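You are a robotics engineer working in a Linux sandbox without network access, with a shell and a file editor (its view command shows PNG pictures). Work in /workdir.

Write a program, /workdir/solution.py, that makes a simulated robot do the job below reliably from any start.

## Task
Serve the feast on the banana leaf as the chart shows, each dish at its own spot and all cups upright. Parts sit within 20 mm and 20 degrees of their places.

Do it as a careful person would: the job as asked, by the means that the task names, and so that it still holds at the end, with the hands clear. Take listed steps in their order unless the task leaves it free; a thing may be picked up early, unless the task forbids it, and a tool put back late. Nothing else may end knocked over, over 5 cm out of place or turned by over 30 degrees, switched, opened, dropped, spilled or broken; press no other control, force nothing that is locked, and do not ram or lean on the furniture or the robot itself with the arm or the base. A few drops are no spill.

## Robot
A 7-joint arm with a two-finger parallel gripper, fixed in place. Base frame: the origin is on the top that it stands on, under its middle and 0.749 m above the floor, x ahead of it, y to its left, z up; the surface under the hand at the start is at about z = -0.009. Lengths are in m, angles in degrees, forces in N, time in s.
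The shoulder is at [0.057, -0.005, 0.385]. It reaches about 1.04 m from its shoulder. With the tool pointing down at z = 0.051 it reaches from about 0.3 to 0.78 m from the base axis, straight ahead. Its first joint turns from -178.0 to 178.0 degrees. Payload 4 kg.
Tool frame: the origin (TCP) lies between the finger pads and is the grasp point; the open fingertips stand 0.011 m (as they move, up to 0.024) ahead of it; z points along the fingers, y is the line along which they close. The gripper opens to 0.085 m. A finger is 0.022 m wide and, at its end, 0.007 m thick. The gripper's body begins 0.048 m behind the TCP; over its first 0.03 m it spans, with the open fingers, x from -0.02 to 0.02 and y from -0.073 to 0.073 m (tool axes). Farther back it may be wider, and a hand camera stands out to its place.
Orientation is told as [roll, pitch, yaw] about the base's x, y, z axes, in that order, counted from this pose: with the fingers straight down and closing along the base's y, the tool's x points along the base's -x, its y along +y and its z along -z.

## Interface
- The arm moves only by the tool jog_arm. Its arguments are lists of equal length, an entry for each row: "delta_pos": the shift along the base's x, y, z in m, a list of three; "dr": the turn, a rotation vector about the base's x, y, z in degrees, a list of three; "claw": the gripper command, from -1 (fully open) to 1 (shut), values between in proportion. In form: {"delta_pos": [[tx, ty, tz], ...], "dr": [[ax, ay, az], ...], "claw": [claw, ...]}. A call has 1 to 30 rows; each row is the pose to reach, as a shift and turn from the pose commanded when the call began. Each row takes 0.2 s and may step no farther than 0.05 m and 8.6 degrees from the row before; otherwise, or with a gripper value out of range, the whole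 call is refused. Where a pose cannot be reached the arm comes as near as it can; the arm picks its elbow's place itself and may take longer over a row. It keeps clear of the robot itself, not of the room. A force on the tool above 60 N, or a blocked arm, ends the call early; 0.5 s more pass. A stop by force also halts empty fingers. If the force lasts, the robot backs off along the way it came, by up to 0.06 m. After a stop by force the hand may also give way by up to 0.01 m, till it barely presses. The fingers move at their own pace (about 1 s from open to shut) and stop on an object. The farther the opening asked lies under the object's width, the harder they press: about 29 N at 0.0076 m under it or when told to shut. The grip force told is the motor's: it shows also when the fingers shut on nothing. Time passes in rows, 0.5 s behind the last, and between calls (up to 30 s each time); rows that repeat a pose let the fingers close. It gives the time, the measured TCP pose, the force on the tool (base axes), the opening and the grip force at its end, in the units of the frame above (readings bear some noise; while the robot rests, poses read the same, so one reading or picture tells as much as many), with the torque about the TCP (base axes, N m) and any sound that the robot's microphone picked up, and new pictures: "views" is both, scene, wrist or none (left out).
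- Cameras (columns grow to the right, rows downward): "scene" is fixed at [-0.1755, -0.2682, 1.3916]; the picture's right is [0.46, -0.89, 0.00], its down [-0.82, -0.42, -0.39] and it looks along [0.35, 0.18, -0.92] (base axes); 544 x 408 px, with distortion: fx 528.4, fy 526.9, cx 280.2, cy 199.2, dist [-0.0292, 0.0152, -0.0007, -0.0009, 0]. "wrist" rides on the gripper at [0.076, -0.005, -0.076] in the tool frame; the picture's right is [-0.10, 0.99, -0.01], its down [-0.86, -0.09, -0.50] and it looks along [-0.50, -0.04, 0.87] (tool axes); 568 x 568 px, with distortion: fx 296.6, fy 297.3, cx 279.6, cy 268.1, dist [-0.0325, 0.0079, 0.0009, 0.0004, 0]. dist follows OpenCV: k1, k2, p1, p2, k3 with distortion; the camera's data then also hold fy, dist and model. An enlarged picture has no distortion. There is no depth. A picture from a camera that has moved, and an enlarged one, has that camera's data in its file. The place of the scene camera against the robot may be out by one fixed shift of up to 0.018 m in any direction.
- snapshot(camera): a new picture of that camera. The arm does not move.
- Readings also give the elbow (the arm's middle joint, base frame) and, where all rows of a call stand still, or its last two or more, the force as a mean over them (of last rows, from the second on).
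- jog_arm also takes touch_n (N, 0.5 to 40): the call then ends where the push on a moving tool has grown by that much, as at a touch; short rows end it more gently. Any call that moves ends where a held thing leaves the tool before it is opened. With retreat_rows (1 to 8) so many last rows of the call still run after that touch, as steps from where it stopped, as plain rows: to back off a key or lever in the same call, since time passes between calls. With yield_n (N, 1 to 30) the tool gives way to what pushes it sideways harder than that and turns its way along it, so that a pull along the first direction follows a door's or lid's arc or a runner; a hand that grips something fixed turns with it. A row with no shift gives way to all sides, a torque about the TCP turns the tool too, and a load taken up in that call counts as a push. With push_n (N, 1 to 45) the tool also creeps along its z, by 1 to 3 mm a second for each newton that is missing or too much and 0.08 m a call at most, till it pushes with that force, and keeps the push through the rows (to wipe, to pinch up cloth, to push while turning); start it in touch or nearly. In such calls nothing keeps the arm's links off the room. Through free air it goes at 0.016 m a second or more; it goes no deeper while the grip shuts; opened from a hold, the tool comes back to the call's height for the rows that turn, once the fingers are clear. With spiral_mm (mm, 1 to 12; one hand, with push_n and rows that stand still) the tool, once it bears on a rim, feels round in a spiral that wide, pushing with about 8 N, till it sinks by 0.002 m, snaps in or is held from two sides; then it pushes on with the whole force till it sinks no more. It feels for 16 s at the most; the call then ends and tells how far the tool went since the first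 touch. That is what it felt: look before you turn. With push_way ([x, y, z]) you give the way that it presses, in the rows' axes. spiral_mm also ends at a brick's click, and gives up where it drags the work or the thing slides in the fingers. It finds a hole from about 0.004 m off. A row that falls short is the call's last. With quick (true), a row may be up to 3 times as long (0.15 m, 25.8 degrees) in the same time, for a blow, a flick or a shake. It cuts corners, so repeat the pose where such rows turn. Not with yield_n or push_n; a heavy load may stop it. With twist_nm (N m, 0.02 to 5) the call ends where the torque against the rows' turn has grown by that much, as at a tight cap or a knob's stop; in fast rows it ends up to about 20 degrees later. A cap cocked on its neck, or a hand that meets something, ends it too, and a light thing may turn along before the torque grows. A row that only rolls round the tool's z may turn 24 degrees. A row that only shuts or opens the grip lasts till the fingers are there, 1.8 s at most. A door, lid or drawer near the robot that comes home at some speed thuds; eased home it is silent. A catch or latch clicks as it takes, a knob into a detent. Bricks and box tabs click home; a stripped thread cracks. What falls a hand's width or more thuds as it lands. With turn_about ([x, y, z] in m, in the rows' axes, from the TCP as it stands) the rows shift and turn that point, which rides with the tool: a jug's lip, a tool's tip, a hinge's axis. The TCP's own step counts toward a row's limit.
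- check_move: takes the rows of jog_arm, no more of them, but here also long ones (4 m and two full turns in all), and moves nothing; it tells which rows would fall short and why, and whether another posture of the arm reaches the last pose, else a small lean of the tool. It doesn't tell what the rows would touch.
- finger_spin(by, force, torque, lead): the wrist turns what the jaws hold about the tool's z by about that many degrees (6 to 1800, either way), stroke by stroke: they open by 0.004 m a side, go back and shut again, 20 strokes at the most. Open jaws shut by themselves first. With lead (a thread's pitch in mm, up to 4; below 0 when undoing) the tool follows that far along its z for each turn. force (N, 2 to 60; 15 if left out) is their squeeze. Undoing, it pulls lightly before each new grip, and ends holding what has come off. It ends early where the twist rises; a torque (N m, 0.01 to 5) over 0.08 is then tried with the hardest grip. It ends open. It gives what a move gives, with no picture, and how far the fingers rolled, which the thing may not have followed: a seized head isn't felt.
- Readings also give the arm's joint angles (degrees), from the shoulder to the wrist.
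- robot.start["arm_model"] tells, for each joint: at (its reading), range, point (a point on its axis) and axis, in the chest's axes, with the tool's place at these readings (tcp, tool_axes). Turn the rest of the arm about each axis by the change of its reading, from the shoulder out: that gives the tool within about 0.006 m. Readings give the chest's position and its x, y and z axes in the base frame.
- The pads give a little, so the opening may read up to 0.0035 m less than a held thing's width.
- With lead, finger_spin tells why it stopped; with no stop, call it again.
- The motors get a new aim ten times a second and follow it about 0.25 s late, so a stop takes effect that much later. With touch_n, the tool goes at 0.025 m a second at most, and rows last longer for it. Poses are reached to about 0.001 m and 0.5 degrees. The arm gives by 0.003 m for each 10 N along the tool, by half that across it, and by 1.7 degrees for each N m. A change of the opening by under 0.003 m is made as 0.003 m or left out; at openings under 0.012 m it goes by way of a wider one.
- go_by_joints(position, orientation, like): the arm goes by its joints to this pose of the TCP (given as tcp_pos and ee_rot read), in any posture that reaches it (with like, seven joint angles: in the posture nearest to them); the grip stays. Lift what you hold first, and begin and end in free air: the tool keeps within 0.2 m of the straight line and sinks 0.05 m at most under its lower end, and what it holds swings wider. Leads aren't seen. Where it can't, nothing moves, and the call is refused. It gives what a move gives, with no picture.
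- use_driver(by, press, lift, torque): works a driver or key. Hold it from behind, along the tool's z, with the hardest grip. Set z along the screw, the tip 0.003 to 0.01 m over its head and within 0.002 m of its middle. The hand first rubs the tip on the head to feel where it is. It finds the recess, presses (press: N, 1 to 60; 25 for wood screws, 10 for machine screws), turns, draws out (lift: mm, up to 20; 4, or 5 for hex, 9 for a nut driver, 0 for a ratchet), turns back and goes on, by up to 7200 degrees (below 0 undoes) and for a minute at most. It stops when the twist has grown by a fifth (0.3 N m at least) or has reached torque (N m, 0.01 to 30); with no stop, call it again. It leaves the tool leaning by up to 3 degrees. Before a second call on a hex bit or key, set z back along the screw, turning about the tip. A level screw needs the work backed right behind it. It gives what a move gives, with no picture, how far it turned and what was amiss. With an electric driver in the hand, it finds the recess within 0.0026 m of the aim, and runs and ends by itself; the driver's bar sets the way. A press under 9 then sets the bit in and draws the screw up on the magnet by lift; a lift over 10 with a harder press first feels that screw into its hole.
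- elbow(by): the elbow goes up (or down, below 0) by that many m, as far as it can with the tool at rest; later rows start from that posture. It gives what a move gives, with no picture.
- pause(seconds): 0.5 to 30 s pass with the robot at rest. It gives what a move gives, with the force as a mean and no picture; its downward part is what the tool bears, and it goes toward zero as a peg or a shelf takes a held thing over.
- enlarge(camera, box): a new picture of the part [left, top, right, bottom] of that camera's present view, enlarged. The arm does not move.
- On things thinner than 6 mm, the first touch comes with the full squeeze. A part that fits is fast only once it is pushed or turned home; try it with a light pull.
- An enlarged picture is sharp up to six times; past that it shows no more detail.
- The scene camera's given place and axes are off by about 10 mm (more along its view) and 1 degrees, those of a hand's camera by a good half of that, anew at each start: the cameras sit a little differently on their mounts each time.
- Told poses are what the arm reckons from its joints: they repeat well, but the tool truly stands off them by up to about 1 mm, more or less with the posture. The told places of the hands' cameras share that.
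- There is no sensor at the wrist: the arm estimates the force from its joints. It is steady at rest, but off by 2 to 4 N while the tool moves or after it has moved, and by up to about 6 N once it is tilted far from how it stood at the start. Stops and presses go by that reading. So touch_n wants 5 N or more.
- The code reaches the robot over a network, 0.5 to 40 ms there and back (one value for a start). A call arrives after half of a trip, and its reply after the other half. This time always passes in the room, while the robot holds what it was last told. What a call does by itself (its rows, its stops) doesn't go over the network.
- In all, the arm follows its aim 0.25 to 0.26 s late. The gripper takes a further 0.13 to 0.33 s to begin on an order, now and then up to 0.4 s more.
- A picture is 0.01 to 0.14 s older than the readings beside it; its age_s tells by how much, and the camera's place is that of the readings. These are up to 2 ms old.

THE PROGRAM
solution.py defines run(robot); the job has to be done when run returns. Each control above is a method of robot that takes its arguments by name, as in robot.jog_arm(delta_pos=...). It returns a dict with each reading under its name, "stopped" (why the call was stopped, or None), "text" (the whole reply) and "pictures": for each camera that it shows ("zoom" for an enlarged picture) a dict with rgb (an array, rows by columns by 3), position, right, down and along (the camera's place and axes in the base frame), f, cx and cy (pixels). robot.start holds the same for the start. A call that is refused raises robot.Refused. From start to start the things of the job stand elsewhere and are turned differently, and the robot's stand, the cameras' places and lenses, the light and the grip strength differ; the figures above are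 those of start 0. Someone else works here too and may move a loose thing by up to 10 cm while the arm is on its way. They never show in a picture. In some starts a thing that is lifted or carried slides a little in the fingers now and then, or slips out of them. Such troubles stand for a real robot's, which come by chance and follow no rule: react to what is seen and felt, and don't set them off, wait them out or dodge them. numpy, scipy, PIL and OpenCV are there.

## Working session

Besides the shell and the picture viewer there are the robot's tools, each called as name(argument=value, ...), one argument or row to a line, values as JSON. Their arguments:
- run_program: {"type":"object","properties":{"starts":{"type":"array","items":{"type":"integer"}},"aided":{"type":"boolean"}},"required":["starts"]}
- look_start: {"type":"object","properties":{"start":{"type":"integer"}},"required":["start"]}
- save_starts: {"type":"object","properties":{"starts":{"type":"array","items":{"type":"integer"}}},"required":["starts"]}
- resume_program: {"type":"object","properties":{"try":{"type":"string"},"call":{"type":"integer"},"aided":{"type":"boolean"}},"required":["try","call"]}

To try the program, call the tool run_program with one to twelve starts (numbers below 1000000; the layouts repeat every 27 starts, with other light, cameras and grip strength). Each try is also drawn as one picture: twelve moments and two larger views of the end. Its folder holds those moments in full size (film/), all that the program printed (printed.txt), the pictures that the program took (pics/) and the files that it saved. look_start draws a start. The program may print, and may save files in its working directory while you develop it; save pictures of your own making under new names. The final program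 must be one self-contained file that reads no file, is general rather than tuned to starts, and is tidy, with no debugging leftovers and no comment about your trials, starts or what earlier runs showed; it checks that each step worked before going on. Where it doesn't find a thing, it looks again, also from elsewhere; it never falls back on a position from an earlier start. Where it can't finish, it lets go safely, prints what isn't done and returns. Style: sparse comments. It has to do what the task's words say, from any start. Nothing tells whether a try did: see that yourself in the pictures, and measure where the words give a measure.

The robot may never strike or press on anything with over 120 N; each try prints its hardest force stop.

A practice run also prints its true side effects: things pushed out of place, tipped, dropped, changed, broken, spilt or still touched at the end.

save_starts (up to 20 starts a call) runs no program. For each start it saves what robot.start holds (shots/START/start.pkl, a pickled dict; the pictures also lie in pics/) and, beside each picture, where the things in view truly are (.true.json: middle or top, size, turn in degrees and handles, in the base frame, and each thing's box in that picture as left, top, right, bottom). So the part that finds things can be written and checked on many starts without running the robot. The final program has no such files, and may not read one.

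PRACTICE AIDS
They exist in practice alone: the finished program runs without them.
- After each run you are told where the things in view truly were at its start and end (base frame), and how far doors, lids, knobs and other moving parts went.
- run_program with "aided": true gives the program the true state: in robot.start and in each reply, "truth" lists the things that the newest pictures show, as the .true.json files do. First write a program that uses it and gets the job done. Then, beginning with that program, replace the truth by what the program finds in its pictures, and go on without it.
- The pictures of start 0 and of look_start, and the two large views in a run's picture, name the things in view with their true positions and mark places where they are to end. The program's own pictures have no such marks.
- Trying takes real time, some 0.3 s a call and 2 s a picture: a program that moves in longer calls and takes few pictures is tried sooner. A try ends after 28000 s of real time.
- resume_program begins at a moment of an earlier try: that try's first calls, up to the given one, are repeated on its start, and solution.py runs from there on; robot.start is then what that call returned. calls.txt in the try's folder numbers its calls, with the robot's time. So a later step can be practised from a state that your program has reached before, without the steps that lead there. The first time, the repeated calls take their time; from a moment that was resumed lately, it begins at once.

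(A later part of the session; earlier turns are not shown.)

```bash
cd /workdir && cat src/40_dishes.py
```

```text
# ---------------------------------------------------------------- the dishes

# Form; how far the fingers close under its width; its size for a leaf of usual length (all in mm).
SHAPES = {'cup': ('cup', 5, 50.4, 50.4, 29.8), 'small cup': ('cup', 5, 36.6, 36.6, 23.9),
          'tumbler': ('cup', 5, 46.6, 46.6, 55.8), 'mound': ('dome', 6.5, 55.8, 55.8, 36.7),
          'pappadam': ('ball', 7, 57.7, 57.7, 19.0), 'fritter': ('ball', 1.9, 39.7, 39.7, 27.9),
          'chunk': ('cube', 4, 19.8, 19.8, 17.9), 'banana': ('spindle', 5.3, 79.2, 26.8, 26.6)}

# Name, shape, and the tones of the icon and of the food, against white paper.
MENU = [('thoran', 'cup', (0.03, 0.02, -0.1), (-0.06, -0.07, -0.17)),
        ('curd', 'cup', (0.1, 0.1, 0.11), (0.05, 0.06, 0.06)),
        ('beet', 'cup', (-0.06, -0.96, -0.44), (-0.05, -0.86, -0.34)),
        ('avial', 'cup', (0.0, -0.1, -0.99), (-0.14, -0.22, -0.86)),
        ('beans', 'cup', (-1.12, -0.79, -1.11), (-1.07, -0.73, -1.14)),
        ('pumpkin', 'cup', (-0.07, -0.59, -1.23), (-0.18, -0.71, -1.15)),
        ('ginger', 'small cup', (-0.93, -1.1, -1.09), (-0.81, -1.01, -1.04)),
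        ('mango', 'small cup', (-0.15, -1.03, -1.06), (-0.25, -1.1, -1.19)),
        ('lime', 'small cup', (-0.08, -0.21, -1.18), (-0.13, -0.31, -1.11)),
        ('jaggery payasam', 'tumbler', (-0.65, -0.99, -1.19), (-0.49, -0.83, -1.08)),
        ('milk payasam', 'tumbler', (0.0, -0.03, -0.06), (-0.07, -0.15, -0.18)),
        ('rice', 'mound', (-0.05, -0.11, -0.16), (-0.02, -0.11, -0.14)),
        ('rice', 'mound', (-0.05, -0.11, -0.16), (-0.02, -0.11, -0.14)),
        ('pappadam', 'pappadam', (-0.02, -0.15, -0.63), (-0.05, -0.19, -0.61)),
        ('fritter', 'fritter', (-0.79, -1.09, -1.21), (-0.7, -1.04, -1.19)),
        ('chunk', 'chunk', (-0.1, -0.34, -0.78), (-0.08, -0.28, -0.65)),
        ('chunk', 'chunk', (-0.1, -0.34, -0.78), (-0.08, -0.28, -0.65)),
        ('banana', 'banana', (0.02, -0.08, -1.07), (-0.12, -0.23, -1.02))]

UPRIGHT, LYING, ASKEW = (0,), (90,), (0, 20, 38, 54, 68, 88, 105, 130, 155, 180)


class Shape:
    """A convex body round its middle, as points on its surface."""

    def __init__(self, form, pinch, size):
        self.form, self.pinch, self.half = form, pinch, np.array(size) / 2
        self.radius, self.width = self.half[0], 2 * self.half[1]
        self.is_cup = form == 'cup'
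        self.flattest = 0.9 if form == 'cube' else 1.15  # how far from plumb the fingers may come to it
        self.period = {'cube': np.pi / 2, 'spindle': 2 * np.pi}.get(form, 0)
        ring = heading(np.arange(36) * np.pi / 18)
        sphere = np.vstack([np.cos(a) * ring + np.sin(a) * Z for a in np.linspace(-1.5, 1.5, 15)])
        self.rim = None
        if form == 'cup':
            points = np.vstack([ring + Z, 0.96 * ring - 0.67 * Z, 0.81 * ring - Z])
            self.rim = ring * (self.radius - 0.0011) + self.half * Z
            self.foot = points[-len(ring):] * self.half
        elif form == 'dome':
            points = np.maximum(sphere * (1, 1, 1.35) - 0.35 * Z, -1)
        elif form == 'cube':
            points = np.sign(sphere.round(6)) * 0.75 + 0.25 * sphere
            self.rim = (points * (0.96, 0.96, 0) + 0.92 * Z) * self.half
        elif form == 'spindle':
            x = sphere[:, 2:]
            points = sphere[:, ::-1] * (1 - 0.12 * x * (Y + Z)) + (0.6 * x ** 2 - 0.2) * Y
        else:
            points = sphere
        self.points = points * self.half
        self.footprint = np.sqrt(cv2.contourArea(cv2.convexHull(self.points[:, :2].astype(np.float32))) / np.pi)

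    def distance(self, frame, points):
        x, y, z = np.moveaxis(abs((points - pos(frame)) @ rot(frame)), -1, 0)
        length, width, height = self.half
        if self.form == 'cube':
            return outside(x - length, y - width, z - height)
        return outside(np.hypot(np.maximum(x - length + width, 0), y) - width, z - height)

    def under(self, axes):
        """How far the body reaches down from its middle."""
        return -(axes[..., 2, :] @ self.points.T).min(-1)

    def postures(self, tilts):
        """The ways in which the body may stand at these tilts that look different."""
        most = {'cube': 20, 'spindle': 20, 'ball': 90}.get(self.form, 180)
        level = np.arange(0, np.clip(self.period, 0.1, np.pi) - 0.01, np.pi / 8)
        return np.array([about(Z, way) @ about(Y, np.radians(tilt)) for tilt in np.unique(np.minimum(tilts, most))
                         for way in (np.arange(24) * np.pi / 12 if tilt % 180 else level)])

    def plain(self, axes):
        """The points that give the plainest edge: steel walls mirror what they stand on."""
        if self.rim is None or -0.93 < axes[2, 2] < 0.6:
            return self.points
        return self.rim if axes[2, 2] > 0 else self.foot

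    def outline(self, frame, view, count=36):
        """Points of the body along its plain edge in the view, with their normals in the picture."""
        bodies = [self.plain(frame)]
        if self.is_cup and bodies[0] is self.points and abs(facing(frame, view)) > 0.25:
            bodies.append(self.rim if facing(frame, view) > 0 else self.foot)
        return [np.vstack(part) for part in zip(*(round_hull(view.project(apply(frame, body)), count, body)
                                                  for body in bodies))]


def is_lying(frame):
    return frame[2, 2] < 0.6


def facing(frame, view):
    return unit(view.eye - pos(frame)) @ frame[:3, 2]


def spin_spread(shape, frame):
    return 0.5 if shape.period or is_lying(frame) else 1e-6


def doubled(normals):
    x, y = normals.T
    return np.c_[x * x - y * y, 2 * x * y]


def tone_gap(a, b):
    """Difference in colour, with little weight on brightness."""
    gap = np.subtract(a, b)
    return norm(gap - 0.8 * gap.mean(-1, keepdims=True))


def edge_profiles(shape, frame, views, offsets, bands=(0,)):
    """Edge strength across the outline, and how the outline moves as the body shifts and turns."""
    strengths, slopes = [], []
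    for view in views:
        body, normals = shape.outline(frame, view)
        points = apply(frame, body)
        pixels = view.project(points)
        slope = np.stack([dot(view.project(points + 1e-4 * axis) - pixels, normals) for axis in np.eye(3)], -1)
        across = normals * norm(slope)[:, None] / 1e-4
        edges = np.mean([lookup(view.edges, pixels[:, None] + across[:, None] * (offsets + band)[:, None])
                         for band in bands], 0)
        seen = view.sees(points)
        strengths.append(dot(edges, doubled(normals)[:, None])[seen] * len(bands) ** 0.6)
        slopes.append(np.c_[unit(slope), np.cross(points - pos(frame), unit(slope))][seen])
    return np.vstack(strengths), np.vstack(slopes)


def fit_body(shape, guess, views, spread, axes=np.eye(3)):
    """The pose whose outline lies on edges in the views, and how well it does.

    The spread says how far the guess may be out: shifts along the axes, then turns about them.
    """
    def frame_at(x):
        change = basis @ x
        return pose(pos(guess) + change[:3], turn(change[3:]) @ rot(guess))

    basis = np.kron(np.eye(2), axes) * spread
    bands = (-0.0011, 0.0011) if shape.is_cup and not is_lying(guess) else (0,)
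    offsets = np.linspace(-0.012, 0.012, 61)
    strength, slope = edge_profiles(shape, guess, views, offsets, bands)
    if len(slope) < 10:
        return guess, 0.0
    grid = np.array(list(product(*(np.linspace(-1, 1, 9) * min(2, 0.008 / s) for s in spread[:3]))))
    cells = np.clip(np.searchsorted(offsets, slope @ basis[:, :3] @ grid.T), 0, len(offsets) - 1)
    merit = np.take_along_axis(cv2.blur(strength, (5, 1)), cells, 1).mean(0)
    if merit.max() < 0.1:
        return guess, 0.0
    x = np.r_[grid[np.argmax(merit - 0.005 * dot(grid, grid))], 0, 0, 0]
    for reach in (0.005, 0.004, 0.003, 0.002, 0.0015, 0.0015):
        offsets = np.linspace(-1.5, 1.5, 31) * reach
        strength, slope = edge_profiles(shape, frame_at(x), views, offsets, bands)
        if len(slope) < 10:
            return guess, 0.0
        strength = strength * np.exp(-0.5 * (offsets / reach) ** 2)
        found, slope, step = offsets[strength.argmax(1)], slope @ basis, np.zeros(6)
        for _ in range(3):
            weight = 30 / len(slope) * np.clip(strength.max(1), 0, 0.7) / (0.001 ** 2 + (found - slope @ step) ** 2)
            step = np.linalg.solve(slope.T * weight @ slope + np.eye(6), slope.T @ (weight * found) - x)
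        x += step
    strength, _ = edge_profiles(shape, frame_at(x), views, np.linspace(-0.0012, 0.0012, 7))
    return frame_at(x), np.minimum(strength.max(1) / 0.7, 1).sum() / max(len(strength), 18) - 0.015 * x @ x


@dataclass(eq=False)
class Sighting:
    shape: Shape
    frame: np.ndarray
    merit: float
    tone: np.ndarray


def best_first(sightings):
    return sorted(sightings, key=lambda sighting: -sighting.merit)


def apart(sightings, count):
    """The first so many sightings that are not at the same place."""
    kept = []
    for sighting in sightings:
        if len(kept) < count and all(norm(pos(sighting.frame) - pos(other.frame)) > 0.014 for other in kept):
            kept.append(sighting)
    return kept


def shapes_of(dishes):
    return list(dict.fromkeys(dish.shape for dish in dishes))


@dataclass(eq=False)
class Dish:
    name: str
    shape: Shape
    tone: tuple
    goal: np.ndarray
    frame: np.ndarray = None
    lost: bool = True
    parked: bool = False
    tries: int = 0
    searches: int = 0

    @property
    def bottom(self):
        return pos(self.frame)[2] - self.shape.under(rot(self.frame))

    def colour_gap(self, tone):
        """How far the tone is from this food's, allowing for glare and for a vivid camera."""
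        change = np.linspace(0, 0.6, 13)[:, None]
        glaring = np.log(np.exp(self.tone) + change)
        vivid = np.multiply(self.tone, 1 + 0.6 * change)
        return np.min(tone_gap(np.stack([glaring, vivid]), tone) + 0.2 * change.T)

    def likeness(self, sighting):
        if sighting.shape is not self.shape:
            return 0.0
        colour = 0.1 if sighting.tone is None else self.colour_gap(sighting.tone)
        return sighting.merit - 0.5 * colour - 2 * colour ** 2

    def claim(self, sighting):
        """The likeness, less the more the dish would have to have moved."""
        moved = 0 if self.frame is None else norm(pos(sighting.frame) - pos(self.frame))
        return self.likeness(sighting) - 0.2 * moved - (not self.lost) * (0.12 + (moved > 0.13))

    def is_served(self, distance=0.008, angle=np.radians(11)):
        if self.lost or self.frame[2, 2] < np.cos(angle) or norm((pos(self.frame) - pos(self.goal))[:2]) > distance:
            return False
        period = self.shape.period
        spin = bearing(self.frame[:3, 0]) - bearing(self.goal[:3, 0])
        return not period or abs((spin + period / 2) % period - period / 2) < angle


def lay_out(icons, room):
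    """The dishes, each with the place on the leaf that its icon has on the chart."""
    shapes = {key: Shape(form, pinch / 1000, np.multiply(size, room.scale / 1000))
              for key, (form, pinch, *size) in SHAPES.items()}
    misfit = np.array([[tone_gap(icon.tone, tone) + 2 * abs(np.log(drawn / shapes[key].footprint))
                        + abs(np.log(icon.slimness * shapes[key].half[1] / shapes[key].half[0]))
                        for icon in icons for drawn in [(icon.radius - 0.0014) * room.scale]]
                       for _, key, tone, _ in MENU])
    rows, columns = linear_sum_assignment(misfit)
    if len(rows) < len(MENU) or misfit[rows, columns].max() > 0.7:
        raise Trouble('the chart could not be read')
    note('chart misfit', misfit[rows, columns].max())  # DEV
    return [Dish(name, shapes[key], tone,
                 room.leaf @ pose(pos(icons[k].frame) * room.scale + shapes[key].half * Z, rot(icons[k].frame)))
            for (name, key, _, tone), k in zip(MENU, columns)]


def spacing(a, b):
    """The gap between two bodies as seen from above; below zero where they overlap."""
    shadow = apply(b.frame, np.vstack([b.shape.points[::5], 0 * Z]))
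    shadow[:, 2] = pos(a.frame)[2]
    return min(a.shape.distance(a.frame, shadow).min(),
               b.shape.distance(at_height(b.frame, shadow[0, 2]), pos(a.frame)))


class Finder:
    """Finds and follows the dishes that rest on the leaf, the board or the table."""

    def __init__(self, room, white, dishes):
        self.room, self.white, self.dishes = room, white, dishes

    @property
    def known(self):
        return [dish for dish in self.dishes if not dish.lost]

    def blot(self, views, wholly):
        """Take the known dishes, or their edges alone, out of the views."""
        for dish, view in product(self.known, views):
            if (pos(dish.frame) - view.eye) @ view.frame[:3, 2] > 0.05:
                view.cover(apply(dish.frame, dish.shape.points if wholly else dish.shape.plain(dish.frame)), 2, wholly)

    def resting(self, shape, place, axes):
        """The poses in which the body may rest here; at the board's edge it may lean."""
        room = self.room
        beyond = room.off_board(place)
        if not -0.007 < beyond < shape.radius + 0.007:
            return [at_height(pose(place, axes), room.ground(place) + shape.under(axes))]
        outward = unit(room.off_board(place + 0.001 * np.eye(3)) - beyond)
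        leans = about(np.cross(Z, outward), np.radians(np.arange(28))) @ axes
        points = shape.points @ leans.swapaxes(1, 2)
        heights = [(-points[..., 2] - BOARD_THICK * (beyond + points @ outward > slack)).max(1)
                   for slack in (0, -0.007, 0.007)]
        return [at_height(pose(place, leans[each.argmin()]), room.level - LEAF_THICK + each.min())
                for each in heights]

    def best_views(self, views, point):
        sights = np.array([view.eye for view in views]) - point
        worth = unit(sights)[:, 2] ** 2 / norm(sights) * (unit(sights)[:, 2] > 0.5)
        ranked = [k for k in np.argsort(-worth)[:9] if worth[k] and views[k].sees(point[None])[0]
                  and not self.room.hides(views[k].eye, point[None])[0]]
        return [views[k] for k in ranked[:5]]

    def tone_of(self, shape, frame, views):
        """The food's tone, or None if it shows in none of the views."""
        tones = []
        for view in views:
            body = shape.rim if shape.is_cup else shape.outline(frame, view)[0]
            inner = body.mean(0) + np.linspace(0.2, 0.75, 5)[:, None, None] * (body - body.mean(0))
            tone, seen = view.sample(apply(frame, inner))
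            if seen.mean() > 0.2 and (not shape.is_cup or facing(frame, view) > 0.45):
                tones.append(np.median(tone[seen], 0) - self.white)
        return np.median(tones, 0) if tones else None

    def examine(self, shape, guess, views, spread, axes=np.eye(3)):
        frame, merit = fit_body(shape, guess, views, spread, axes)
        return Sighting(shape, frame, merit, self.tone_of(shape, frame, views))

    def examine_resting(self, shape, guess, views):
        height, tilt = (0.002, 0.08) if 0.6 < guess[2, 2] < 0.99 else (0.0012, 0.04)
        return self.examine(shape, guess, views, np.array([0.02, 0.02, height, tilt, tilt, spin_spread(shape, guess)]))

    def settled(self, shape, frame):
        """The pose set square on the ground, if it is nearly so; a round body gets a level y axis."""
        if is_lying(frame) and not shape.period:
            return pose(pos(frame), about(Z, bearing(frame[:3, 2])) @ about(Y, np.arccos(max(frame[2, 2], -1))))
        flat = at_height(pose(pos(frame), about(Z, bearing(frame[:3, 0]))), self.room.ground(pos(frame)) + shape.half[2])
        distance, angle = gap_between(frame, flat)
        return flat if distance < 0.003 and angle < 0.1 else frame

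    def hints(self, view, shapes, tilts):
        """Places in one view where the edges look like one of the shapes from above."""
        room = self.room
        height = view.eye[2] - room.level - 0.02
        reach = height + 0.05
        sheet = Sheet(pose(view.eye - height * Z), (-reach,) * 2, (reach,) * 2, max(height / 230, 0.001))
        tone, seen = view.sample(sheet.points)
        edges = cv2.GaussianBlur(edge_field(tone) * seen[..., None], (0, 0), 1.0)
        tone = cv2.blur(tone, (7, 7)) - self.white
        for shape in shapes:
            postures = shape.postures(tilts)[::2 if tilts is ASKEW else 1]
            edge = np.mean([shape.under(axes) + (shape.plain(axes) @ axes[2]).mean() for axes in postures])
            zoom = height / (height + 0.02 - edge)
            size = int(norm(shape.half) * zoom / sheet.step) + 2
            padded, merits = np.pad(edges, ((size, size), (size, size), (0, 0))), []
            for axes in postures:
                flat = (shape.plain(axes) @ axes.T)[:, :2] * zoom / sheet.step
                cells, normals = round_hull(flat, 48, flat)
                kernel = np.zeros((2 * size + 1, 2 * size + 1, 2), np.float32)
                np.add.at(kernel, tuple((cells.T[::-1] + size).round().astype(int)), doubled(normals) / 48)
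                merits.append(cv2.matchTemplate(padded, kernel, cv2.TM_CCORR))
            merit = np.max(merits, 0)
            peaks = (merit == cv2.dilate(merit, disc(8))) & (merit > 0.14) & seen
            places = view.eye + (sheet.points[peaks] - view.eye) / zoom
            frames = pose(places, postures[np.argmax([each[peaks] for each in merits], 0)])
            free = ((room.off_board(places) < 0.25) & (room.clearance(places) > 0.7 * shape.half[1])
                    & ~room.hides(view.eye, places))
            yield from (Sighting(shape, *row) for row in zip(frames[free], merit[peaks][free], tone[peaks][free]))

    def leads(self, wanted, views, tilts):
        self.blot(views, wholly=False)
        return best_first(hint for view in views if wanted for hint in self.hints(view, shapes_of(wanted), tilts))

    def search(self, wanted, views, tilts=UPRIGHT):
        """Bodies that rest on the ground and may be the wanted dishes."""
        taken, sightings, tried = self.known, [], []
        for hint in self.leads(wanted, views, tilts):
            shape, place = hint.shape, pos(hint.frame)
            if tilts is UPRIGHT and min(dish.colour_gap(hint.tone) for dish in wanted if dish.shape is shape) > 0.3:
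                continue
            earlier = [norm(pos(other.frame) - place) for other in tried if other.shape is shape]
            if len(earlier) > 40 or min(earlier, default=1) < 0.005 or any(spacing(t, hint) < -0.008 for t in taken):
                continue
            tried.append(hint)
            if chosen := self.best_views(views, place):
                ways = about(Z, np.array([0, np.pi] if tilts is LYING or shape.form == 'spindle' else [0]))
                best = best_first(self.examine_resting(shape, guess, chosen) for way in ways
                                  for guess in self.resting(shape, place, way @ rot(hint.frame)))[0]
                if min(self.room.clearance(apply(best.frame, shape.points)).min(),
                       *(spacing(dish, best) for dish in self.known), 0) < -0.006:
                    continue
                sightings.append(best)
                if len(chosen) > 2 and max(dish.likeness(best) for dish in wanted) > 0.87:
                    taken.append(best)
        return best_first(sightings)

    def can_rest(self, body):
        """Tell whether the body touches the ground or a dish, and sinks into nothing."""
        points = apply(body.frame, np.vstack([body.shape.points, 0.5 * body.shape.points]))
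        gaps = {dish: dish.shape.distance(dish.frame, points).min() for dish in self.dishes if dish.frame is not None}
        ground = min(self.room.ground_clearance(points).min(), self.room.clearance(points).min())
        return (min(ground, *gaps.values(), 1) < 0.004 and ground > -0.005
                and all(gaps[dish] > -0.7 * dish.shape.half.min() for dish in self.known))

    def scrutinize(self, shape, place, views):
        """Bodies of this shape close to the place, at any tilt and at any height."""
        across = np.linspace(-0.0125, 0.0125, 11)
        shifts = np.array(list(product(across, across, np.arange(0, 0.058, 0.007))))
        fields = [cv2.GaussianBlur(view.edges * view.clear[..., None], (0, 0), 1.5) for view in views]
        guesses = []
        for axes in shape.postures(ASKEW):
            frame = at_height(pose(place, axes), self.room.ground(place) + shape.under(axes))
            merit = -shifts[:, 2]
            for view, edges in zip(views, fields):
                body, normals = shape.outline(frame, view, 20)
                strength = lookup(edges, view.project((apply(frame, body) + shifts[:, None]).astype(np.float32)))
                merit = merit + dot(strength, doubled(normals)).mean(1) / len(views)
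            guesses.append(Sighting(shape, shifted(frame, shifts[merit.argmax()]), merit.max(), None))
        spread = np.array([0.02, 0.02, 0.02, 0.3, 0.3, 0.3])
        sightings = (self.examine(shape, guess.frame, views, spread) for guess in best_first(guesses)[:16])
        return best_first(filter(self.can_rest, sightings))

    def strays(self, dish, views):
        """Bodies that may be the dish, if it has tipped over or has come to rest on another."""
        sightings = []
        for lead in apart(self.search([dish], views, LYING), 2) + apart(self.leads([dish], views, ASKEW), 5):
            chosen = self.best_views(views, pos(lead.frame))
            if len(chosen) > 1:
                sightings += self.scrutinize(dish.shape, pos(lead.frame), chosen)
        return apart(sorted(sightings, key=dish.claim, reverse=True), 3)

    def identify(self, wanted, sightings, least=0.6):
        """Give each wanted dish the body that is most like it; return those that got one."""
        groups = []
        for sighting in best_first(sightings):
            group = next((group for group in groups if spacing(group[0], sighting) < -0.005), [])
            groups += [] if group else [group]
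            group.append(sighting)
        if not groups:
            return []
        best = [[max(group, key=dish.likeness) for group in groups] for dish in wanted]
        gain = np.array([[dish.claim(sighting) - least for sighting in row] for dish, row in zip(wanted, best)])
        found = []
        for i, j in zip(*linear_sum_assignment(np.maximum(gain, 0), maximize=True)):
            if gain[i, j] > 0:
                note('found', wanted[i].name, pos(best[i][j].frame), round(best[i][j].merit, 2), round(gain[i, j], 2), best[i][j].frame[:3, 2].round(2))  # DEV
                wanted[i].frame, wanted[i].lost = self.settled(wanted[i].shape, best[i][j].frame), False
                found.append(wanted[i])
        return found

    def tell_face(self, dish, view):
        """A chunk is a little lower than wide: from straight above, one on its side looks oblong."""
        shape, axes = dish.shape, rot(dish.frame)
        offsets = np.linspace(-0.003, 0.003, 61)
        strength, slope = edge_profiles(shape, dish.frame, [view], offsets)
        outward = unit(slope[:, :3] * (1, 1, 0)) @ axes
        length, width = (sum(offsets[strength[outward @ side > 0.95].sum(0).argmax()] for side in (axis, -axis))
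                         for axis in (X, Y))
        note('face', round(length, 4), round(width, 4), unit(view.eye - pos(dish.frame)))  # DEV
        if 0.6 < abs(length - width) / (shape.width - 2 * shape.half[2]) < 1.6:
            sides = axes @ about(Z, (length > width) * np.pi / 2 + np.array([0, np.pi])) @ about(Y, np.pi / 2)
            freer = np.argmin(sides[:, :, 2] @ rot(self.room.leaf) @ (X + Y))
            dish.frame = self.resting(shape, pos(dish.frame), sides[freer])[0]

    def in_sight(self, dish, view, steep):
        sight = unit(view.eye - pos(dish.frame))
        if sight[2] < steep or (sight @ dish.frame[:3, 2] < steep - 0.08 and not is_lying(dish.frame)):
            return False
        points = apply(dish.frame, dish.shape.outline(dish.frame, view, 16)[0])
        free = view.sees(points) & ~self.room.hides(view.eye, points)
        ray = points + np.linspace(0.01, 0.08, 8)[:, None, None] * sight
        for other in self.dishes:
            if other is not dish and not other.lost:
                free &= other.shape.distance(other.frame, ray).min(0) > 0
        return free.mean() > 0.74

    def confirm(self, dish, view):
        """Tell whether the dish still stands where it stood, and mend its place a little."""
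        spread = np.array([0.01, 0.01, 1e-6, 1e-6, 1e-6, spin_spread(dish.shape, dish.frame)])
        sighting = self.examine(dish.shape, dish.frame, [view], spread)
        moved = norm(pos(sighting.frame) - pos(dish.frame))
        if dish.likeness(sighting) < 0.5 or moved > 0.004: note('check', dish.name, round(sighting.merit, 2), round(dish.likeness(sighting), 2), round(moved, 4), (view.eye - pos(dish.frame)).round(2))  # DEV
        if moved > 0.007 or dish.likeness(sighting) < (0.25 if is_lying(dish.frame) else 0.4):
            return False
        sight = view.eye - pos(dish.frame)
        if sighting.merit > 0.7 and unit(sight)[2] > 0.8 and norm(sight) < 0.33:
            dish.frame = sighting.frame
        return True

    def update(self, view, focus=None):
        """Check the dishes against a new view: those that have moved count as lost."""
        shown = [dish for dish in self.dishes
                 if not dish.lost and self.in_sight(dish, view, 0.5 if dish is focus else 0.72)]
        for dish in shown:
            dish.lost = not self.confirm(dish, view)
        near = [dish for dish in self.dishes if (dish.lost or dish not in shown) and dish is not focus
                and dish.frame is not None and norm((pos(dish.frame) - view.eye)[:2]) < view.eye[2] + 0.1]
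        self.blot([view], wholly=True)
        for dish in self.identify(near, self.search(near, [view])):
            dish.lost = True
```

```bash
cd /workdir && cat src/70_task.py src/50_arm.py
```

```text
# ---------------------------------------------------------------- looking about

class Scout:
    """Takes the pictures from which the setting and the dishes are known."""

    def __init__(self, pilot):
        self.pilot, self.arm, self.room = pilot, pilot.arm, pilot.room
        self.dishes, self.finder = [], None

    @property
    def lost(self):
        return [dish for dish in self.dishes if dish.lost]

    def explore(self):
        """Read the chart, measure the leaf and find the dishes."""
        views, middle = self.find_setting()
        for nearness in (1.0, 1.15, 0.85):
            views += self.survey(middle, nearness, with_chart=True)
            try:
                self.room.chart = Chart(views, self.arm.calibration.adjust(views))
                white, outline, icons = self.room.chart.read(views)
                self.room.measure(views, outline)
                self.dishes = lay_out(icons, self.room)
            except Trouble as trouble:
                print(f'Looking again: {trouble}.')
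                continue
            self.finder = Finder(self.room, white, self.dishes)
            self.find_in(views)
            keep(self)  # DEV
            return
        raise Trouble('the chart and the leaf could not be made out')

    def find_setting(self):
        """Look round from high up till the chart and the leaf are found."""
        arm = self.arm
        angle = to_polar(arm.tool)[0]
        lifted = shifted(arm.tool, 0.03 * Z - 0.02 * heading(angle))
        arm.follow([lifted, pose(PIVOT + 0.38 * heading(angle) + 0.42 * Z, rot(arm.tool))])
        views = []
        for sweep, lean in (((50, 30, 10, -10, -30, -50), 0.42), ((-60, -40, -20, 0, 20, 40, 60), 0.6)):
            for step in np.radians(sweep) * (1 if angle > 0 else -1):
                if self.pilot.travel(from_polar([[step, 0.33, 0.46, 0, -lean, 0]]), opening=FULL_OPEN) is not None:
                    views.append(arm.look())
            try:
                chart = Chart(views, arm.calibration.adjust(views))
                middle = chart.leaf_guess(views)[0]
            except Trouble:
                continue
            self.room.chart = chart
            return views, middle
        raise Trouble('the chart and the leaf were not found')

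    def survey(self, middle, nearness=1.0, with_chart=False):
        """Pictures of the leaf and of all that stands round it."""
        chart = self.room.chart
        side = np.sign((pos(self.arm.tool) - middle) @ chart.right) * chart.right
        distance = 0.0013 * self.pilot.focal / nearness
        stops = [(middle + u * side + v * chart.back, distance)
                 for u, v in ((0.4, 0.13), (0.42, -0.13), (0.21, -0.16), (0.2, 0.05), (0, -0.08),
                              (-0.2, 0.05), (-0.21, -0.16), (-0.42, -0.13), (-0.4, 0.13))]
        if with_chart:
            stops[4:4] = [(chart.middle, 1.15 * distance, unit(chart.back - 1.2 * Z - k * side))
                          for k in (0.55, 0, -0.55)]
        return [view for stop in stops if (view := self.pilot.look_at(*stop))]

    def look_round(self, place, distance, count):
        """Pictures of a place from so many sides."""
        sides = heading(bearing(place - PIVOT) + np.pi / 2 + np.arange(count) * 2 * np.pi / count)
        return [view for side in sides if (view := self.pilot.look_at(place, distance, unit(0.25 * side - Z)))]

    def find_upright(self, views, least):
        return self.finder.identify(self.lost, self.finder.search(self.lost, views), least)

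    def find_stray(self, dish, views):
        """Take a closer look at what may be the dish, tipped over or resting on another."""
        for stray in self.finder.strays(dish, views) if dish.lost else ():
            note('stray', dish.name, pos(stray.frame), stray.frame[:3, 2].round(2), round(dish.claim(stray), 2))  # DEV
            if dish.lost and dish.claim(stray) > 0.35:
                ways = unit(np.array([(0.9, 0, -1), (0.3, 0.4, -1), (-0.3, -0.4, -1), (-0.9, 0, -1)]))
                close = [view for way in ways @ about(Z, bearing(stray.frame[:3, 2])).T
                         if (view := self.pilot.look_at(pos(stray.frame), 0.25, way))]
                self.finder.identify(self.lost, self.finder.strays(dish, close + views * (len(close) < 3)), 0.5)

    def find_in(self, views):
        self.find_upright(views, 0.6)
        for dish in self.lost:
            self.find_stray(dish, views)

    def glance(self, focus=None):
        self.finder.update(self.arm.look(), focus)

    def recover(self):
        """Look for the lost dishes: where they were, round about there, and then everywhere."""
        sought = [dish for dish in self.lost if dish.searches < 1]
        for dish in sought:
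            views = []
            for distance, count in ((0.27, 2), (0.4, 3)):
                if dish.lost and dish.frame is not None:
                    note('recover', dish.name, distance)  # DEV
                    views += self.look_round(pos(dish.frame), distance, count)
                    self.find_upright(views, 0.68)
            self.find_stray(dish, views)
        if any(dish.lost for dish in sought):
            note('resurvey', [dish.name for dish in self.lost])  # DEV
            self.find_in(self.survey(pos(self.room.leaf) - 0.04 * self.room.chart.back))
        for dish in sought:
            dish.searches += dish.lost

    def inspect(self):
        """Find all the dishes anew in pictures of the leaf."""
        places = apply(self.room.leaf, np.array([(0.12, 0.04, 0), (0.1, -0.07, 0), (0, 0, 0),
                                                 (-0.1, -0.07, 0), (-0.12, 0.04, 0)]))
        views = [view for place in places if (view := self.pilot.look_at(place, 0.3))]
        for dish in self.dishes:
            dish.lost, dish.searches = True, 0
        for dish in self.find_upright(views, 0.5):
            if dish.shape.form == 'cube' and dish.is_served() and dish.tries < 5:
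                if view := self.pilot.look_at(pos(dish.frame), 0.21):
                    self.finder.tell_face(dish, view)


# ---------------------------------------------------------------- handling a dish

class Waiter:
    """Takes one dish from where it stands to another place."""

    def __init__(self, scout):
        self.scout, self.pilot, self.arm, self.room = scout, scout.pilot, scout.arm, scout.room

    def bodies(self, but):
        return [(dish.shape, dish.frame) for dish in self.scout.dishes if dish is not but and dish.frame is not None]

    def station(self, shape, frame, play=PICK_PLAY):
        return Station(self.pilot, shape, frame, play)

    def bring(self, dish, targets):
        """Try to take the dish to the first target to which there is a way; give that target, or None."""
        bodies = self.bodies(dish)
        source = self.station(dish.shape, dish.frame)
        if source.costs(bodies).min() > 2.5:
            source = self.station(dish.shape, dish.frame, TIGHT_PLAY)
        routes = (set_out(self.pilot, source, target, bodies) for target in targets)
        route = next(filter(None, routes), None) if np.isfinite(source.costs(bodies)).any() else None
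        if route is None:
            note('no route', dish.name)  # DEV
            return None
        dish.tries += 1
        missing = len(self.scout.lost)
        self.scout.glance(dish)
        if not dish.lost and (len(self.scout.lost) == missing or dish.tries % 3 == 0):
            self.transfer(dish, route)
        return route.target

    def transfer(self, dish, route):
        arm, shape, source, target = self.arm, dish.shape, route.source, route.target
        mend = dish.frame @ np.linalg.inv(source.frame)
        start, hover = mend @ source.tool[route.take], mend @ source.hover(route.take)
        if not (arm.move(hover) and self.feel_to(start, 0.003) and self.clasp(shape)):
            note('PICK FAILED', dish.name, arm.reading['stopped'], arm.opening, arm.squeeze, gap_between(arm.tool, start))  # DEV
            arm.grip(source.opening)
            arm.move(hover, 0.015)
            dish.lost = True
            return
        note('held', dish.name, round(shape.width, 4), round(arm.asked, 4), arm.opening, arm.squeeze)  # DEV
        way = joined(line(start, route.way[0], 0.012), route.way[1:])
        if self.carry_along(shape, way) and self.set_down(dish, route):
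            dish.frame, hover = target.frame, target.hover(route.give)
        elif not (self.holds(shape) and self.carry_along(shape, route.way[::-1]) and self.feel_to(start, 0.04)):
            note('SLIPPED', dish.name, arm.reading['stopped'], pos(arm.tool))  # DEV
            dish.frame, dish.lost = at_height(pose(pos(arm.tool)), self.room.level + shape.half[2]), True
            hover = at_height(arm.tool, max(pos(hover)[2], pos(arm.tool)[2] + 0.03))
        else: note('BACK', dish.name)  # DEV
        arm.grip(target.opening)
        arm.move(hover, 0.015)
        self.scout.glance(dish)

    def feel_to(self, goal, slack):
        """Go straight to the goal, gently at the end; a touch short of it is tried once more."""
        arm = self.arm
        for _ in range(2):
            left = pos(arm.tool) - pos(goal)
            near = shifted(goal, unit(left) * min(norm(left), 0.01))
            arm.follow(joined(line(arm.tool, near, 0.005), line(near, goal, 0.002)), touch_n=7)
            note('feel', arm.reading['stopped'] is not None, (pos(arm.tool) - pos(goal)).round(4), arm.reading['ft_force'], arm.squeeze)  # DEV
            if norm(pos(arm.tool) - pos(goal)) < 0.0025:
                break
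        return norm(pos(arm.tool) - pos(goal)) < slack

    def holds(self, shape):
        """Tell whether the fingers press on the dish; a faint reading is taken again."""
        arm = self.arm
        for _ in range(5):
            if arm.squeeze > 0.35:
                return arm.opening < shape.width + 0.005
            arm.grip(arm.asked)
        return False

    def clasp(self, shape):
        """Close the fingers on the dish and let them come to rest; tell whether they hold it."""
        arm = self.arm
        for extra in (0, 0.001, 0.002, 0.003):
            for _ in range(8):
                before = arm.opening
                arm.grip(shape.width - shape.pinch - extra)
                if abs(arm.opening - before) < 0.0006:
                    break
            if self.holds(shape) or arm.squeeze > 2:
                break
        return self.holds(shape)

    def carry_along(self, shape, way):
        """Go the rest of the way for as long as the dish stays in the fingers."""
        arm = self.arm
        for _ in range(3):
            arrived = arm.follow(way[norm(pos(way) - pos(arm.tool)).argmin():])
            slid = 'held thing' in (arm.reading['stopped'] or '')
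            if not arrived: note('CARRY STOP', arm.reading['stopped'], arm.opening, arm.squeeze)  # DEV
            if not self.holds(shape):
                return False
            if not slid:
                break
        return arrived

    def set_down(self, dish, route):
        """Lower the held dish till it stands; after an early touch, a picture must show it in its place."""
        press = dish.shape.is_cup * (0.0005 + 0.002 * is_lying(route.source.frame))
        landed = self.feel_to(shifted(route.end, -press * Z), 0.014)
        if PEEK: self.arm.look(); note('peek', dish.name, route.target.frame.ravel().tolist())  # DEV
        return landed or self.scout.finder.confirm(replace(dish, frame=route.target.frame), self.arm.look())

    def let_go(self):
        """Put down whatever is held right where it is."""
        arm = self.arm
        if arm.squeeze > 0.35:
            self.feel_to(at_height(arm.tool, self.room.level), 0)
            arm.grip(arm.opening + PICK_PLAY)


# ---------------------------------------------------------------- the job

class Feast:
    """Decides which dish is moved next, and where to."""

    def __init__(self, scout, waiter):
        self.scout, self.waiter, self.room, self.dishes = scout, waiter, scout.room, scout.dishes
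        self.spots = Spots(scout.pilot, self.dishes)

    def match_twins(self):
        """Give dishes that are alike the spots that are nearer to them."""
        for a, b in combinations(self.dishes, 2):
            if a.name == b.name and not (a.lost or b.lost):
                gaps = np.sqrt(norm(pos(np.array([[a.frame], [b.frame]])) - pos(np.array([a.goal, b.goal]))))
                if gaps.trace() > gaps[::-1].trace() + 0.02:
                    a.frame, b.frame, a.parked, b.parked = b.frame, a.frame, b.parked, a.parked

    def is_free(self, dish):
        there = replace(dish, frame=dish.goal)
        return all(spacing(other, there) > 0.003 for other in self.dishes if other is not dish and not other.lost)

    def can_take(self, dish):
        """Tell whether the dish is known, not given up, and has no other resting on it."""
        return not dish.lost and dish.tries < 12 and not any(
            other.bottom > dish.bottom + 0.01 and spacing(dish, other) < -0.008 for other in self.scout.finder.known)

    def free_places(self, dish):
        """Places on the bare board that have room round them and are easy to reach."""
        room = self.room
        places = Sheet(room.leaf, (-0.6, -0.3), (0.6, 0.15), 0.015).points.reshape(-1, 3)
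        bodies = self.waiter.bodies(dish) + [(other.shape, other.goal) for other in self.dishes]
        gaps = np.min([shape.distance(frame, places) for shape, frame in bodies]
                      + [self.scout.pilot.fixed_gap(places + 0.08 * Z) - 0.06, 0.03 - room.off_board(places)], 0)
        worth = (np.minimum(gaps, 0.1) - 0.05 * norm(places - pos(dish.frame))
                 - 0.5 * np.maximum(0, abs(norm(places - PIVOT) - 0.43) - 0.1))
        worth[(gaps < dish.shape.radius + 0.02) | (room.off_board(places) > -0.045)] = -np.inf
        chosen = []
        while len(chosen) < 3 and np.isfinite(worth).any():
            chosen.append(places[worth.argmax()])
            worth[norm(places - chosen[-1]) < 0.12] = -np.inf
        return chosen

    def parking(self, dish):
        """Stations to set a dish aside at: upright, or else lying so that it is easy to stand up."""
        def station(place, axes):
            return self.waiter.station(shape, self.scout.finder.resting(shape, place, axes)[0])

        shape, places, bodies = dish.shape, self.free_places(dish), self.waiter.bodies(dish)
        yield from (station(place, rot(dish.goal)) for place in places)
        if is_lying(dish.frame) and not dish.parked:
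            lying = (station(place, about(Z, bearing(place - PIVOT) + way) @ about(Y, np.pi / 2))
                     for way in np.radians(range(45, 360, 45)) for place in places)
            yield from sorted(lying, key=lambda each: each.costs(bodies)[abs(each.tilt) < shape.flattest].min())

    def put_in_place(self, dish):
        if self.is_free(dish): note('--- serve', dish.name, dish.tries, pos(dish.frame))  # DEV
        return self.is_free(dish) and self.waiter.bring(dish, [self.spots.stations[dish]]) is not None

    def set_aside(self, dish):
        note('--- park?', dish.name, dish.parked)  # DEV
        if station := self.waiter.bring(dish, self.parking(dish)):
            note('parked at', pos(station.frame), station.frame[:3, 2])  # DEV
            dish.parked = norm(pos(dish.frame) - pos(station.frame)) < 0.03
        return station is not None

    def hindrances(self, dish):
        """The dishes that leave the hand the least room at this one or, once it is parked, at its spot."""
        station = self.spots.stations[dish] if dish.parked else self.waiter.station(dish.shape, dish.frame)
        near = sorted((other for other in self.scout.finder.known if other is not dish),
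                      key=lambda other: spacing(station, other))
        if not near or not len(station.usable):
            return []
        gaps = np.array([station.gaps([(other.shape, other.frame)], station.usable) for other in near])
        grip = np.argmin(station.cost[station.usable] + np.minimum(narrowness(gaps), 4).sum(0))
        return [near[k] for k in np.argsort(np.minimum(gaps[:, grip], 0.01), kind='stable')[:4]]

    def make_room(self, dish):
        """Set neighbours aside till the dish can be moved."""
        dish.tries += 3
        for other in self.hindrances(dish):
            note('--- make room', dish.name, other.name)  # DEV
            if self.can_take(other) and self.set_aside(other):
                self.scout.recover()
                if dish.lost or (self.put_in_place if dish.parked else self.set_aside)(dish):
                    return

    def step(self):
        """Serve a dish, or else set one aside; tell whether there was anything to try."""
        self.match_twins()
        served = [dish for dish in self.dishes if dish.is_served()]
        waiting = [dish for dish in self.dishes if dish not in served and self.can_take(dish)]
        waiting.sort(key=lambda dish: (dish.tries // 3, self.room.ground(pos(dish.frame)) < self.room.level,
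                                       -self.room.on_leaf(pos(dish.goal))[1]))
        bearable = max(self.spots.hardship(served) + 0.2, 1.0)
        if any(self.put_in_place(dish) for dish in waiting if self.spots.hardship(served + [dish]) <= bearable):
            return True
        if waiting and not any(self.set_aside(dish) for dish in waiting if is_lying(dish.frame) or not dish.parked):
            self.make_room(min(waiting, key=lambda dish: (dish.parked, dish.tries)))
        return bool(waiting)

    def work(self):
        """Go on for as long as there is anything to try; tell whether there was."""
        for count in range(100):
            self.scout.recover()
            if not self.step():
                break
        return count > 0

    def serve(self):
        self.work()
        for _ in range(5):
            self.scout.inspect()
            if not self.work():
                break


def run(robot):
    scout = Scout(Pilot(Arm(robot), Room()))
    waiter = Waiter(scout)
    try:
        scout.explore()
        Feast(scout, waiter).serve()
    except (Trouble, robot.Refused) as trouble:
        print(f'Stopped: {trouble}.')
        waiter.let_go()
    scout.pilot.rise()
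    left = [dish.name for dish in scout.dishes if not dish.is_served(0.015, np.radians(17))]
    if scout.dishes: keep(scout, 'end')  # DEV
    if left or not scout.dishes:
        print(f'Not served: {", ".join(left) or "the whole feast"}.')
    else:
        print('The feast is served.')
# ---------------------------------------------------------------- the arm

class Kinematics:
    """Foretells, for many poses or ways at once, the postures that the arm will take."""

    def __init__(self, start):
        model = start['arm_model']
        chest = pose(start['chest position'], np.array(start['chest axes']).T)
        self.points = apply(chest, np.array(model['point']))
        self.axes = unit(np.array(model['axis']) @ rot(chest).T)
        self.tool = chest @ pose(model['tcp'], turn(turn_vector(np.array(model['tool_axes']).T)))
        self.zero = np.radians(model['at'])
        self.low, self.high = np.radians(model['range']).T
        self.twists = np.zeros((7, 4, 4))
        self.twists[:, :3, :3] = np.cross(np.eye(3), self.axes[:, None])
        self.twists[:, :3, 3] = np.cross(self.points, self.axes)

    def forward(self, angles):
        by = (angles - self.zero)[..., None, None]
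        links = np.eye(4) + np.sin(by) * self.twists + (1 - np.cos(by)) * (self.twists @ self.twists)
        for k in range(1, 7):
            links[:, k] = links[:, k - 1] @ links[:, k]
        joints = dot(rot(links), self.points[:, None]) + pos(links)
        return links[:, 6] @ self.tool, joints, dot(rot(links), self.axes[:, None])

    def solve(self, angles, goals, rounds):
        """The nearest postures that reach the goals, their joints' places, and which of them do."""
        for left in range(rounds, -1, -1):
            tool, joints, axes = self.forward(angles)
            spin = 0.5 * np.cross(rot(tool), rot(goals), axisa=-2, axisb=-2).sum(-2)
            error = np.concatenate([pos(goals) - pos(tool), 0.3 * spin], -1)
            if not left or norm(error).max() < 5e-4:
                return angles, joints, norm(error) < 1.5e-3
            slope = np.concatenate([np.cross(axes, pos(tool)[:, None] - joints), 0.3 * axes], -1)
            for _ in range(2):
                square = slope.swapaxes(1, 2) @ slope + 1e-4 * np.eye(6)
                step = (slope @ np.linalg.solve(square, error[..., None]))[..., 0]
                slope[np.where(step > 0, angles >= self.high, angles <= self.low)] = 0
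            step /= np.maximum(1, abs(step).max(-1, keepdims=True) / 0.4)
            angles = np.clip(angles + step, self.low, self.high)

    def postures(self, goals):
        """For each goal, postures with the elbow up and to either side, and which are real."""
        polar = to_polar(goals)
        seeds = np.array([[[angle + side, 0.5, 1.5 * side, 1.6, -side, 1.0, np.clip(roll, -2.6, 2.6)]
                           for side in (0, -0.35, 0.35, -0.8, 0.8)]
                          for angle, roll in polar[:, [0, 5]]])
        angles, _, found = self.solve(seeds.reshape(-1, 7), np.repeat(goals, seeds.shape[1], 0), 20)
        return angles.reshape(seeds.shape), found.reshape(seeds.shape[:2])

    def strain(self, angles):
        room = np.minimum(angles - self.low, self.high - angles)
        return np.sum(np.maximum(0, 1 - room / 0.2) ** 2, -1)

    def rehearse(self, angles, ways, room):
        """The cost of each way (infinite where it can't be gone) and the posture at its end."""
        worst = np.zeros(len(ways))
        angles = np.array(np.broadcast_to(angles, (len(ways), 7)))
        for goals in ways.swapaxes(0, 1):
            live = np.flatnonzero(np.isfinite(worst))
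            if not len(live):
                break
            after, joints, found = self.solve(angles[live], goals[live], 4)
            shoulder, elbow, wrist, flange = joints[:, [1, 3, 5, 6]].swapaxes(0, 1)
            upper = np.linspace(shoulder, elbow, 9)[3:]
            lower = np.concatenate([np.linspace(elbow, wrist, 7), np.linspace(wrist, flange, 4)[1:]])
            gap = np.minimum(post_clearance(upper).min(0) - 0.01,
                             np.minimum(body_clearance(lower), room.clearance(lower)).min(0)) - 0.048
            jump = abs(after - angles[live]).max(-1)
            swivel = abs(unit(np.cross(elbow - shoulder, wrist - elbow))[:, 2])
            cost = (self.strain(after) + 3 * np.maximum(0, 1 - gap / 0.03) + 3 * np.maximum(0, jump - 0.35)
                    + 3 * np.maximum(0, swivel - 0.35) + 20 * room.stray(lower).max(0))
            worst[live] = np.where(found & (gap > 0), np.maximum(worst[live], cost), np.inf)
            angles[live] = after
        return worst, angles


class Arm:
    """Sends the moves and keeps the latest readings."""

    def __init__(self, robot):
        self.robot = robot
        self.kinematics = Kinematics(robot.start)
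        self.calibration = Calibration(self.kinematics)
        self.reading = robot.start
        self.asked = FULL_OPEN

    @property
    def tool(self):
        return told_tool(self.reading)

    @property
    def angles(self):
        return np.radians(self.reading['joint angles'])

    @property
    def opening(self):
        return self.reading['gripper_width']

    @property
    def squeeze(self):
        return self.reading['gripper_force']

    def rows(self, way):
        return dict(delta_pos=(pos(way) - pos(self.tool)).tolist(),
                    dr=np.degrees(turn_vector(rot(way) @ rot(self.tool).T)).tolist(),
                    claw=[float(1 - 2 * self.asked / FULL_OPEN)] * len(way))

    def arrived(self, goal):
        distance, angle = gap_between(self.tool, goal)
        return not self.reading['stopped'] and distance < 0.004 and angle < 0.03

    def follow(self, way, opening=None, **options):
        """Go along the poses; tell whether the last one was reached."""
        if opening is not None:
            self.asked = np.clip(opening, 0, FULL_OPEN)
        way = joined(*(line(a, b, 0.048) for a, b in zip([self.tool, *way], way)))
        for part in np.array_split(way, -(-len(way) // 30)):
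            self.reading = self.robot.jog_arm(**self.rows(part), **options)
            if not self.arrived(part[-1]):
                return False
        return True

    def move(self, goal, step=0.04, **options):
        return self.follow(line(self.tool, goal, step), **options)

    def grip(self, opening):
        """Set the opening; a step that is too small for the gripper goes by way of a wider one."""
        if 0 < self.asked - opening < 0.003:
            self.follow(self.tool[None], self.asked + 0.0036)
        self.follow(self.tool[None], opening)

    def take_posture(self, goal, angles):
        told = Rotation.from_matrix(rot(goal) @ TOLD_ZERO).as_euler('xyz', degrees=True)
        try:
            self.reading = self.robot.go_by_joints(position=pos(goal).tolist(), orientation=told.tolist(),
                                                   like=np.degrees(angles).tolist())
        except self.robot.Refused:
            return False
        return self.arrived(goal)

    def look(self):
        self.reading = self.robot.jog_arm(**self.rows(self.tool[None]), views='wrist')
        return View(self.reading, self.calibration)
```

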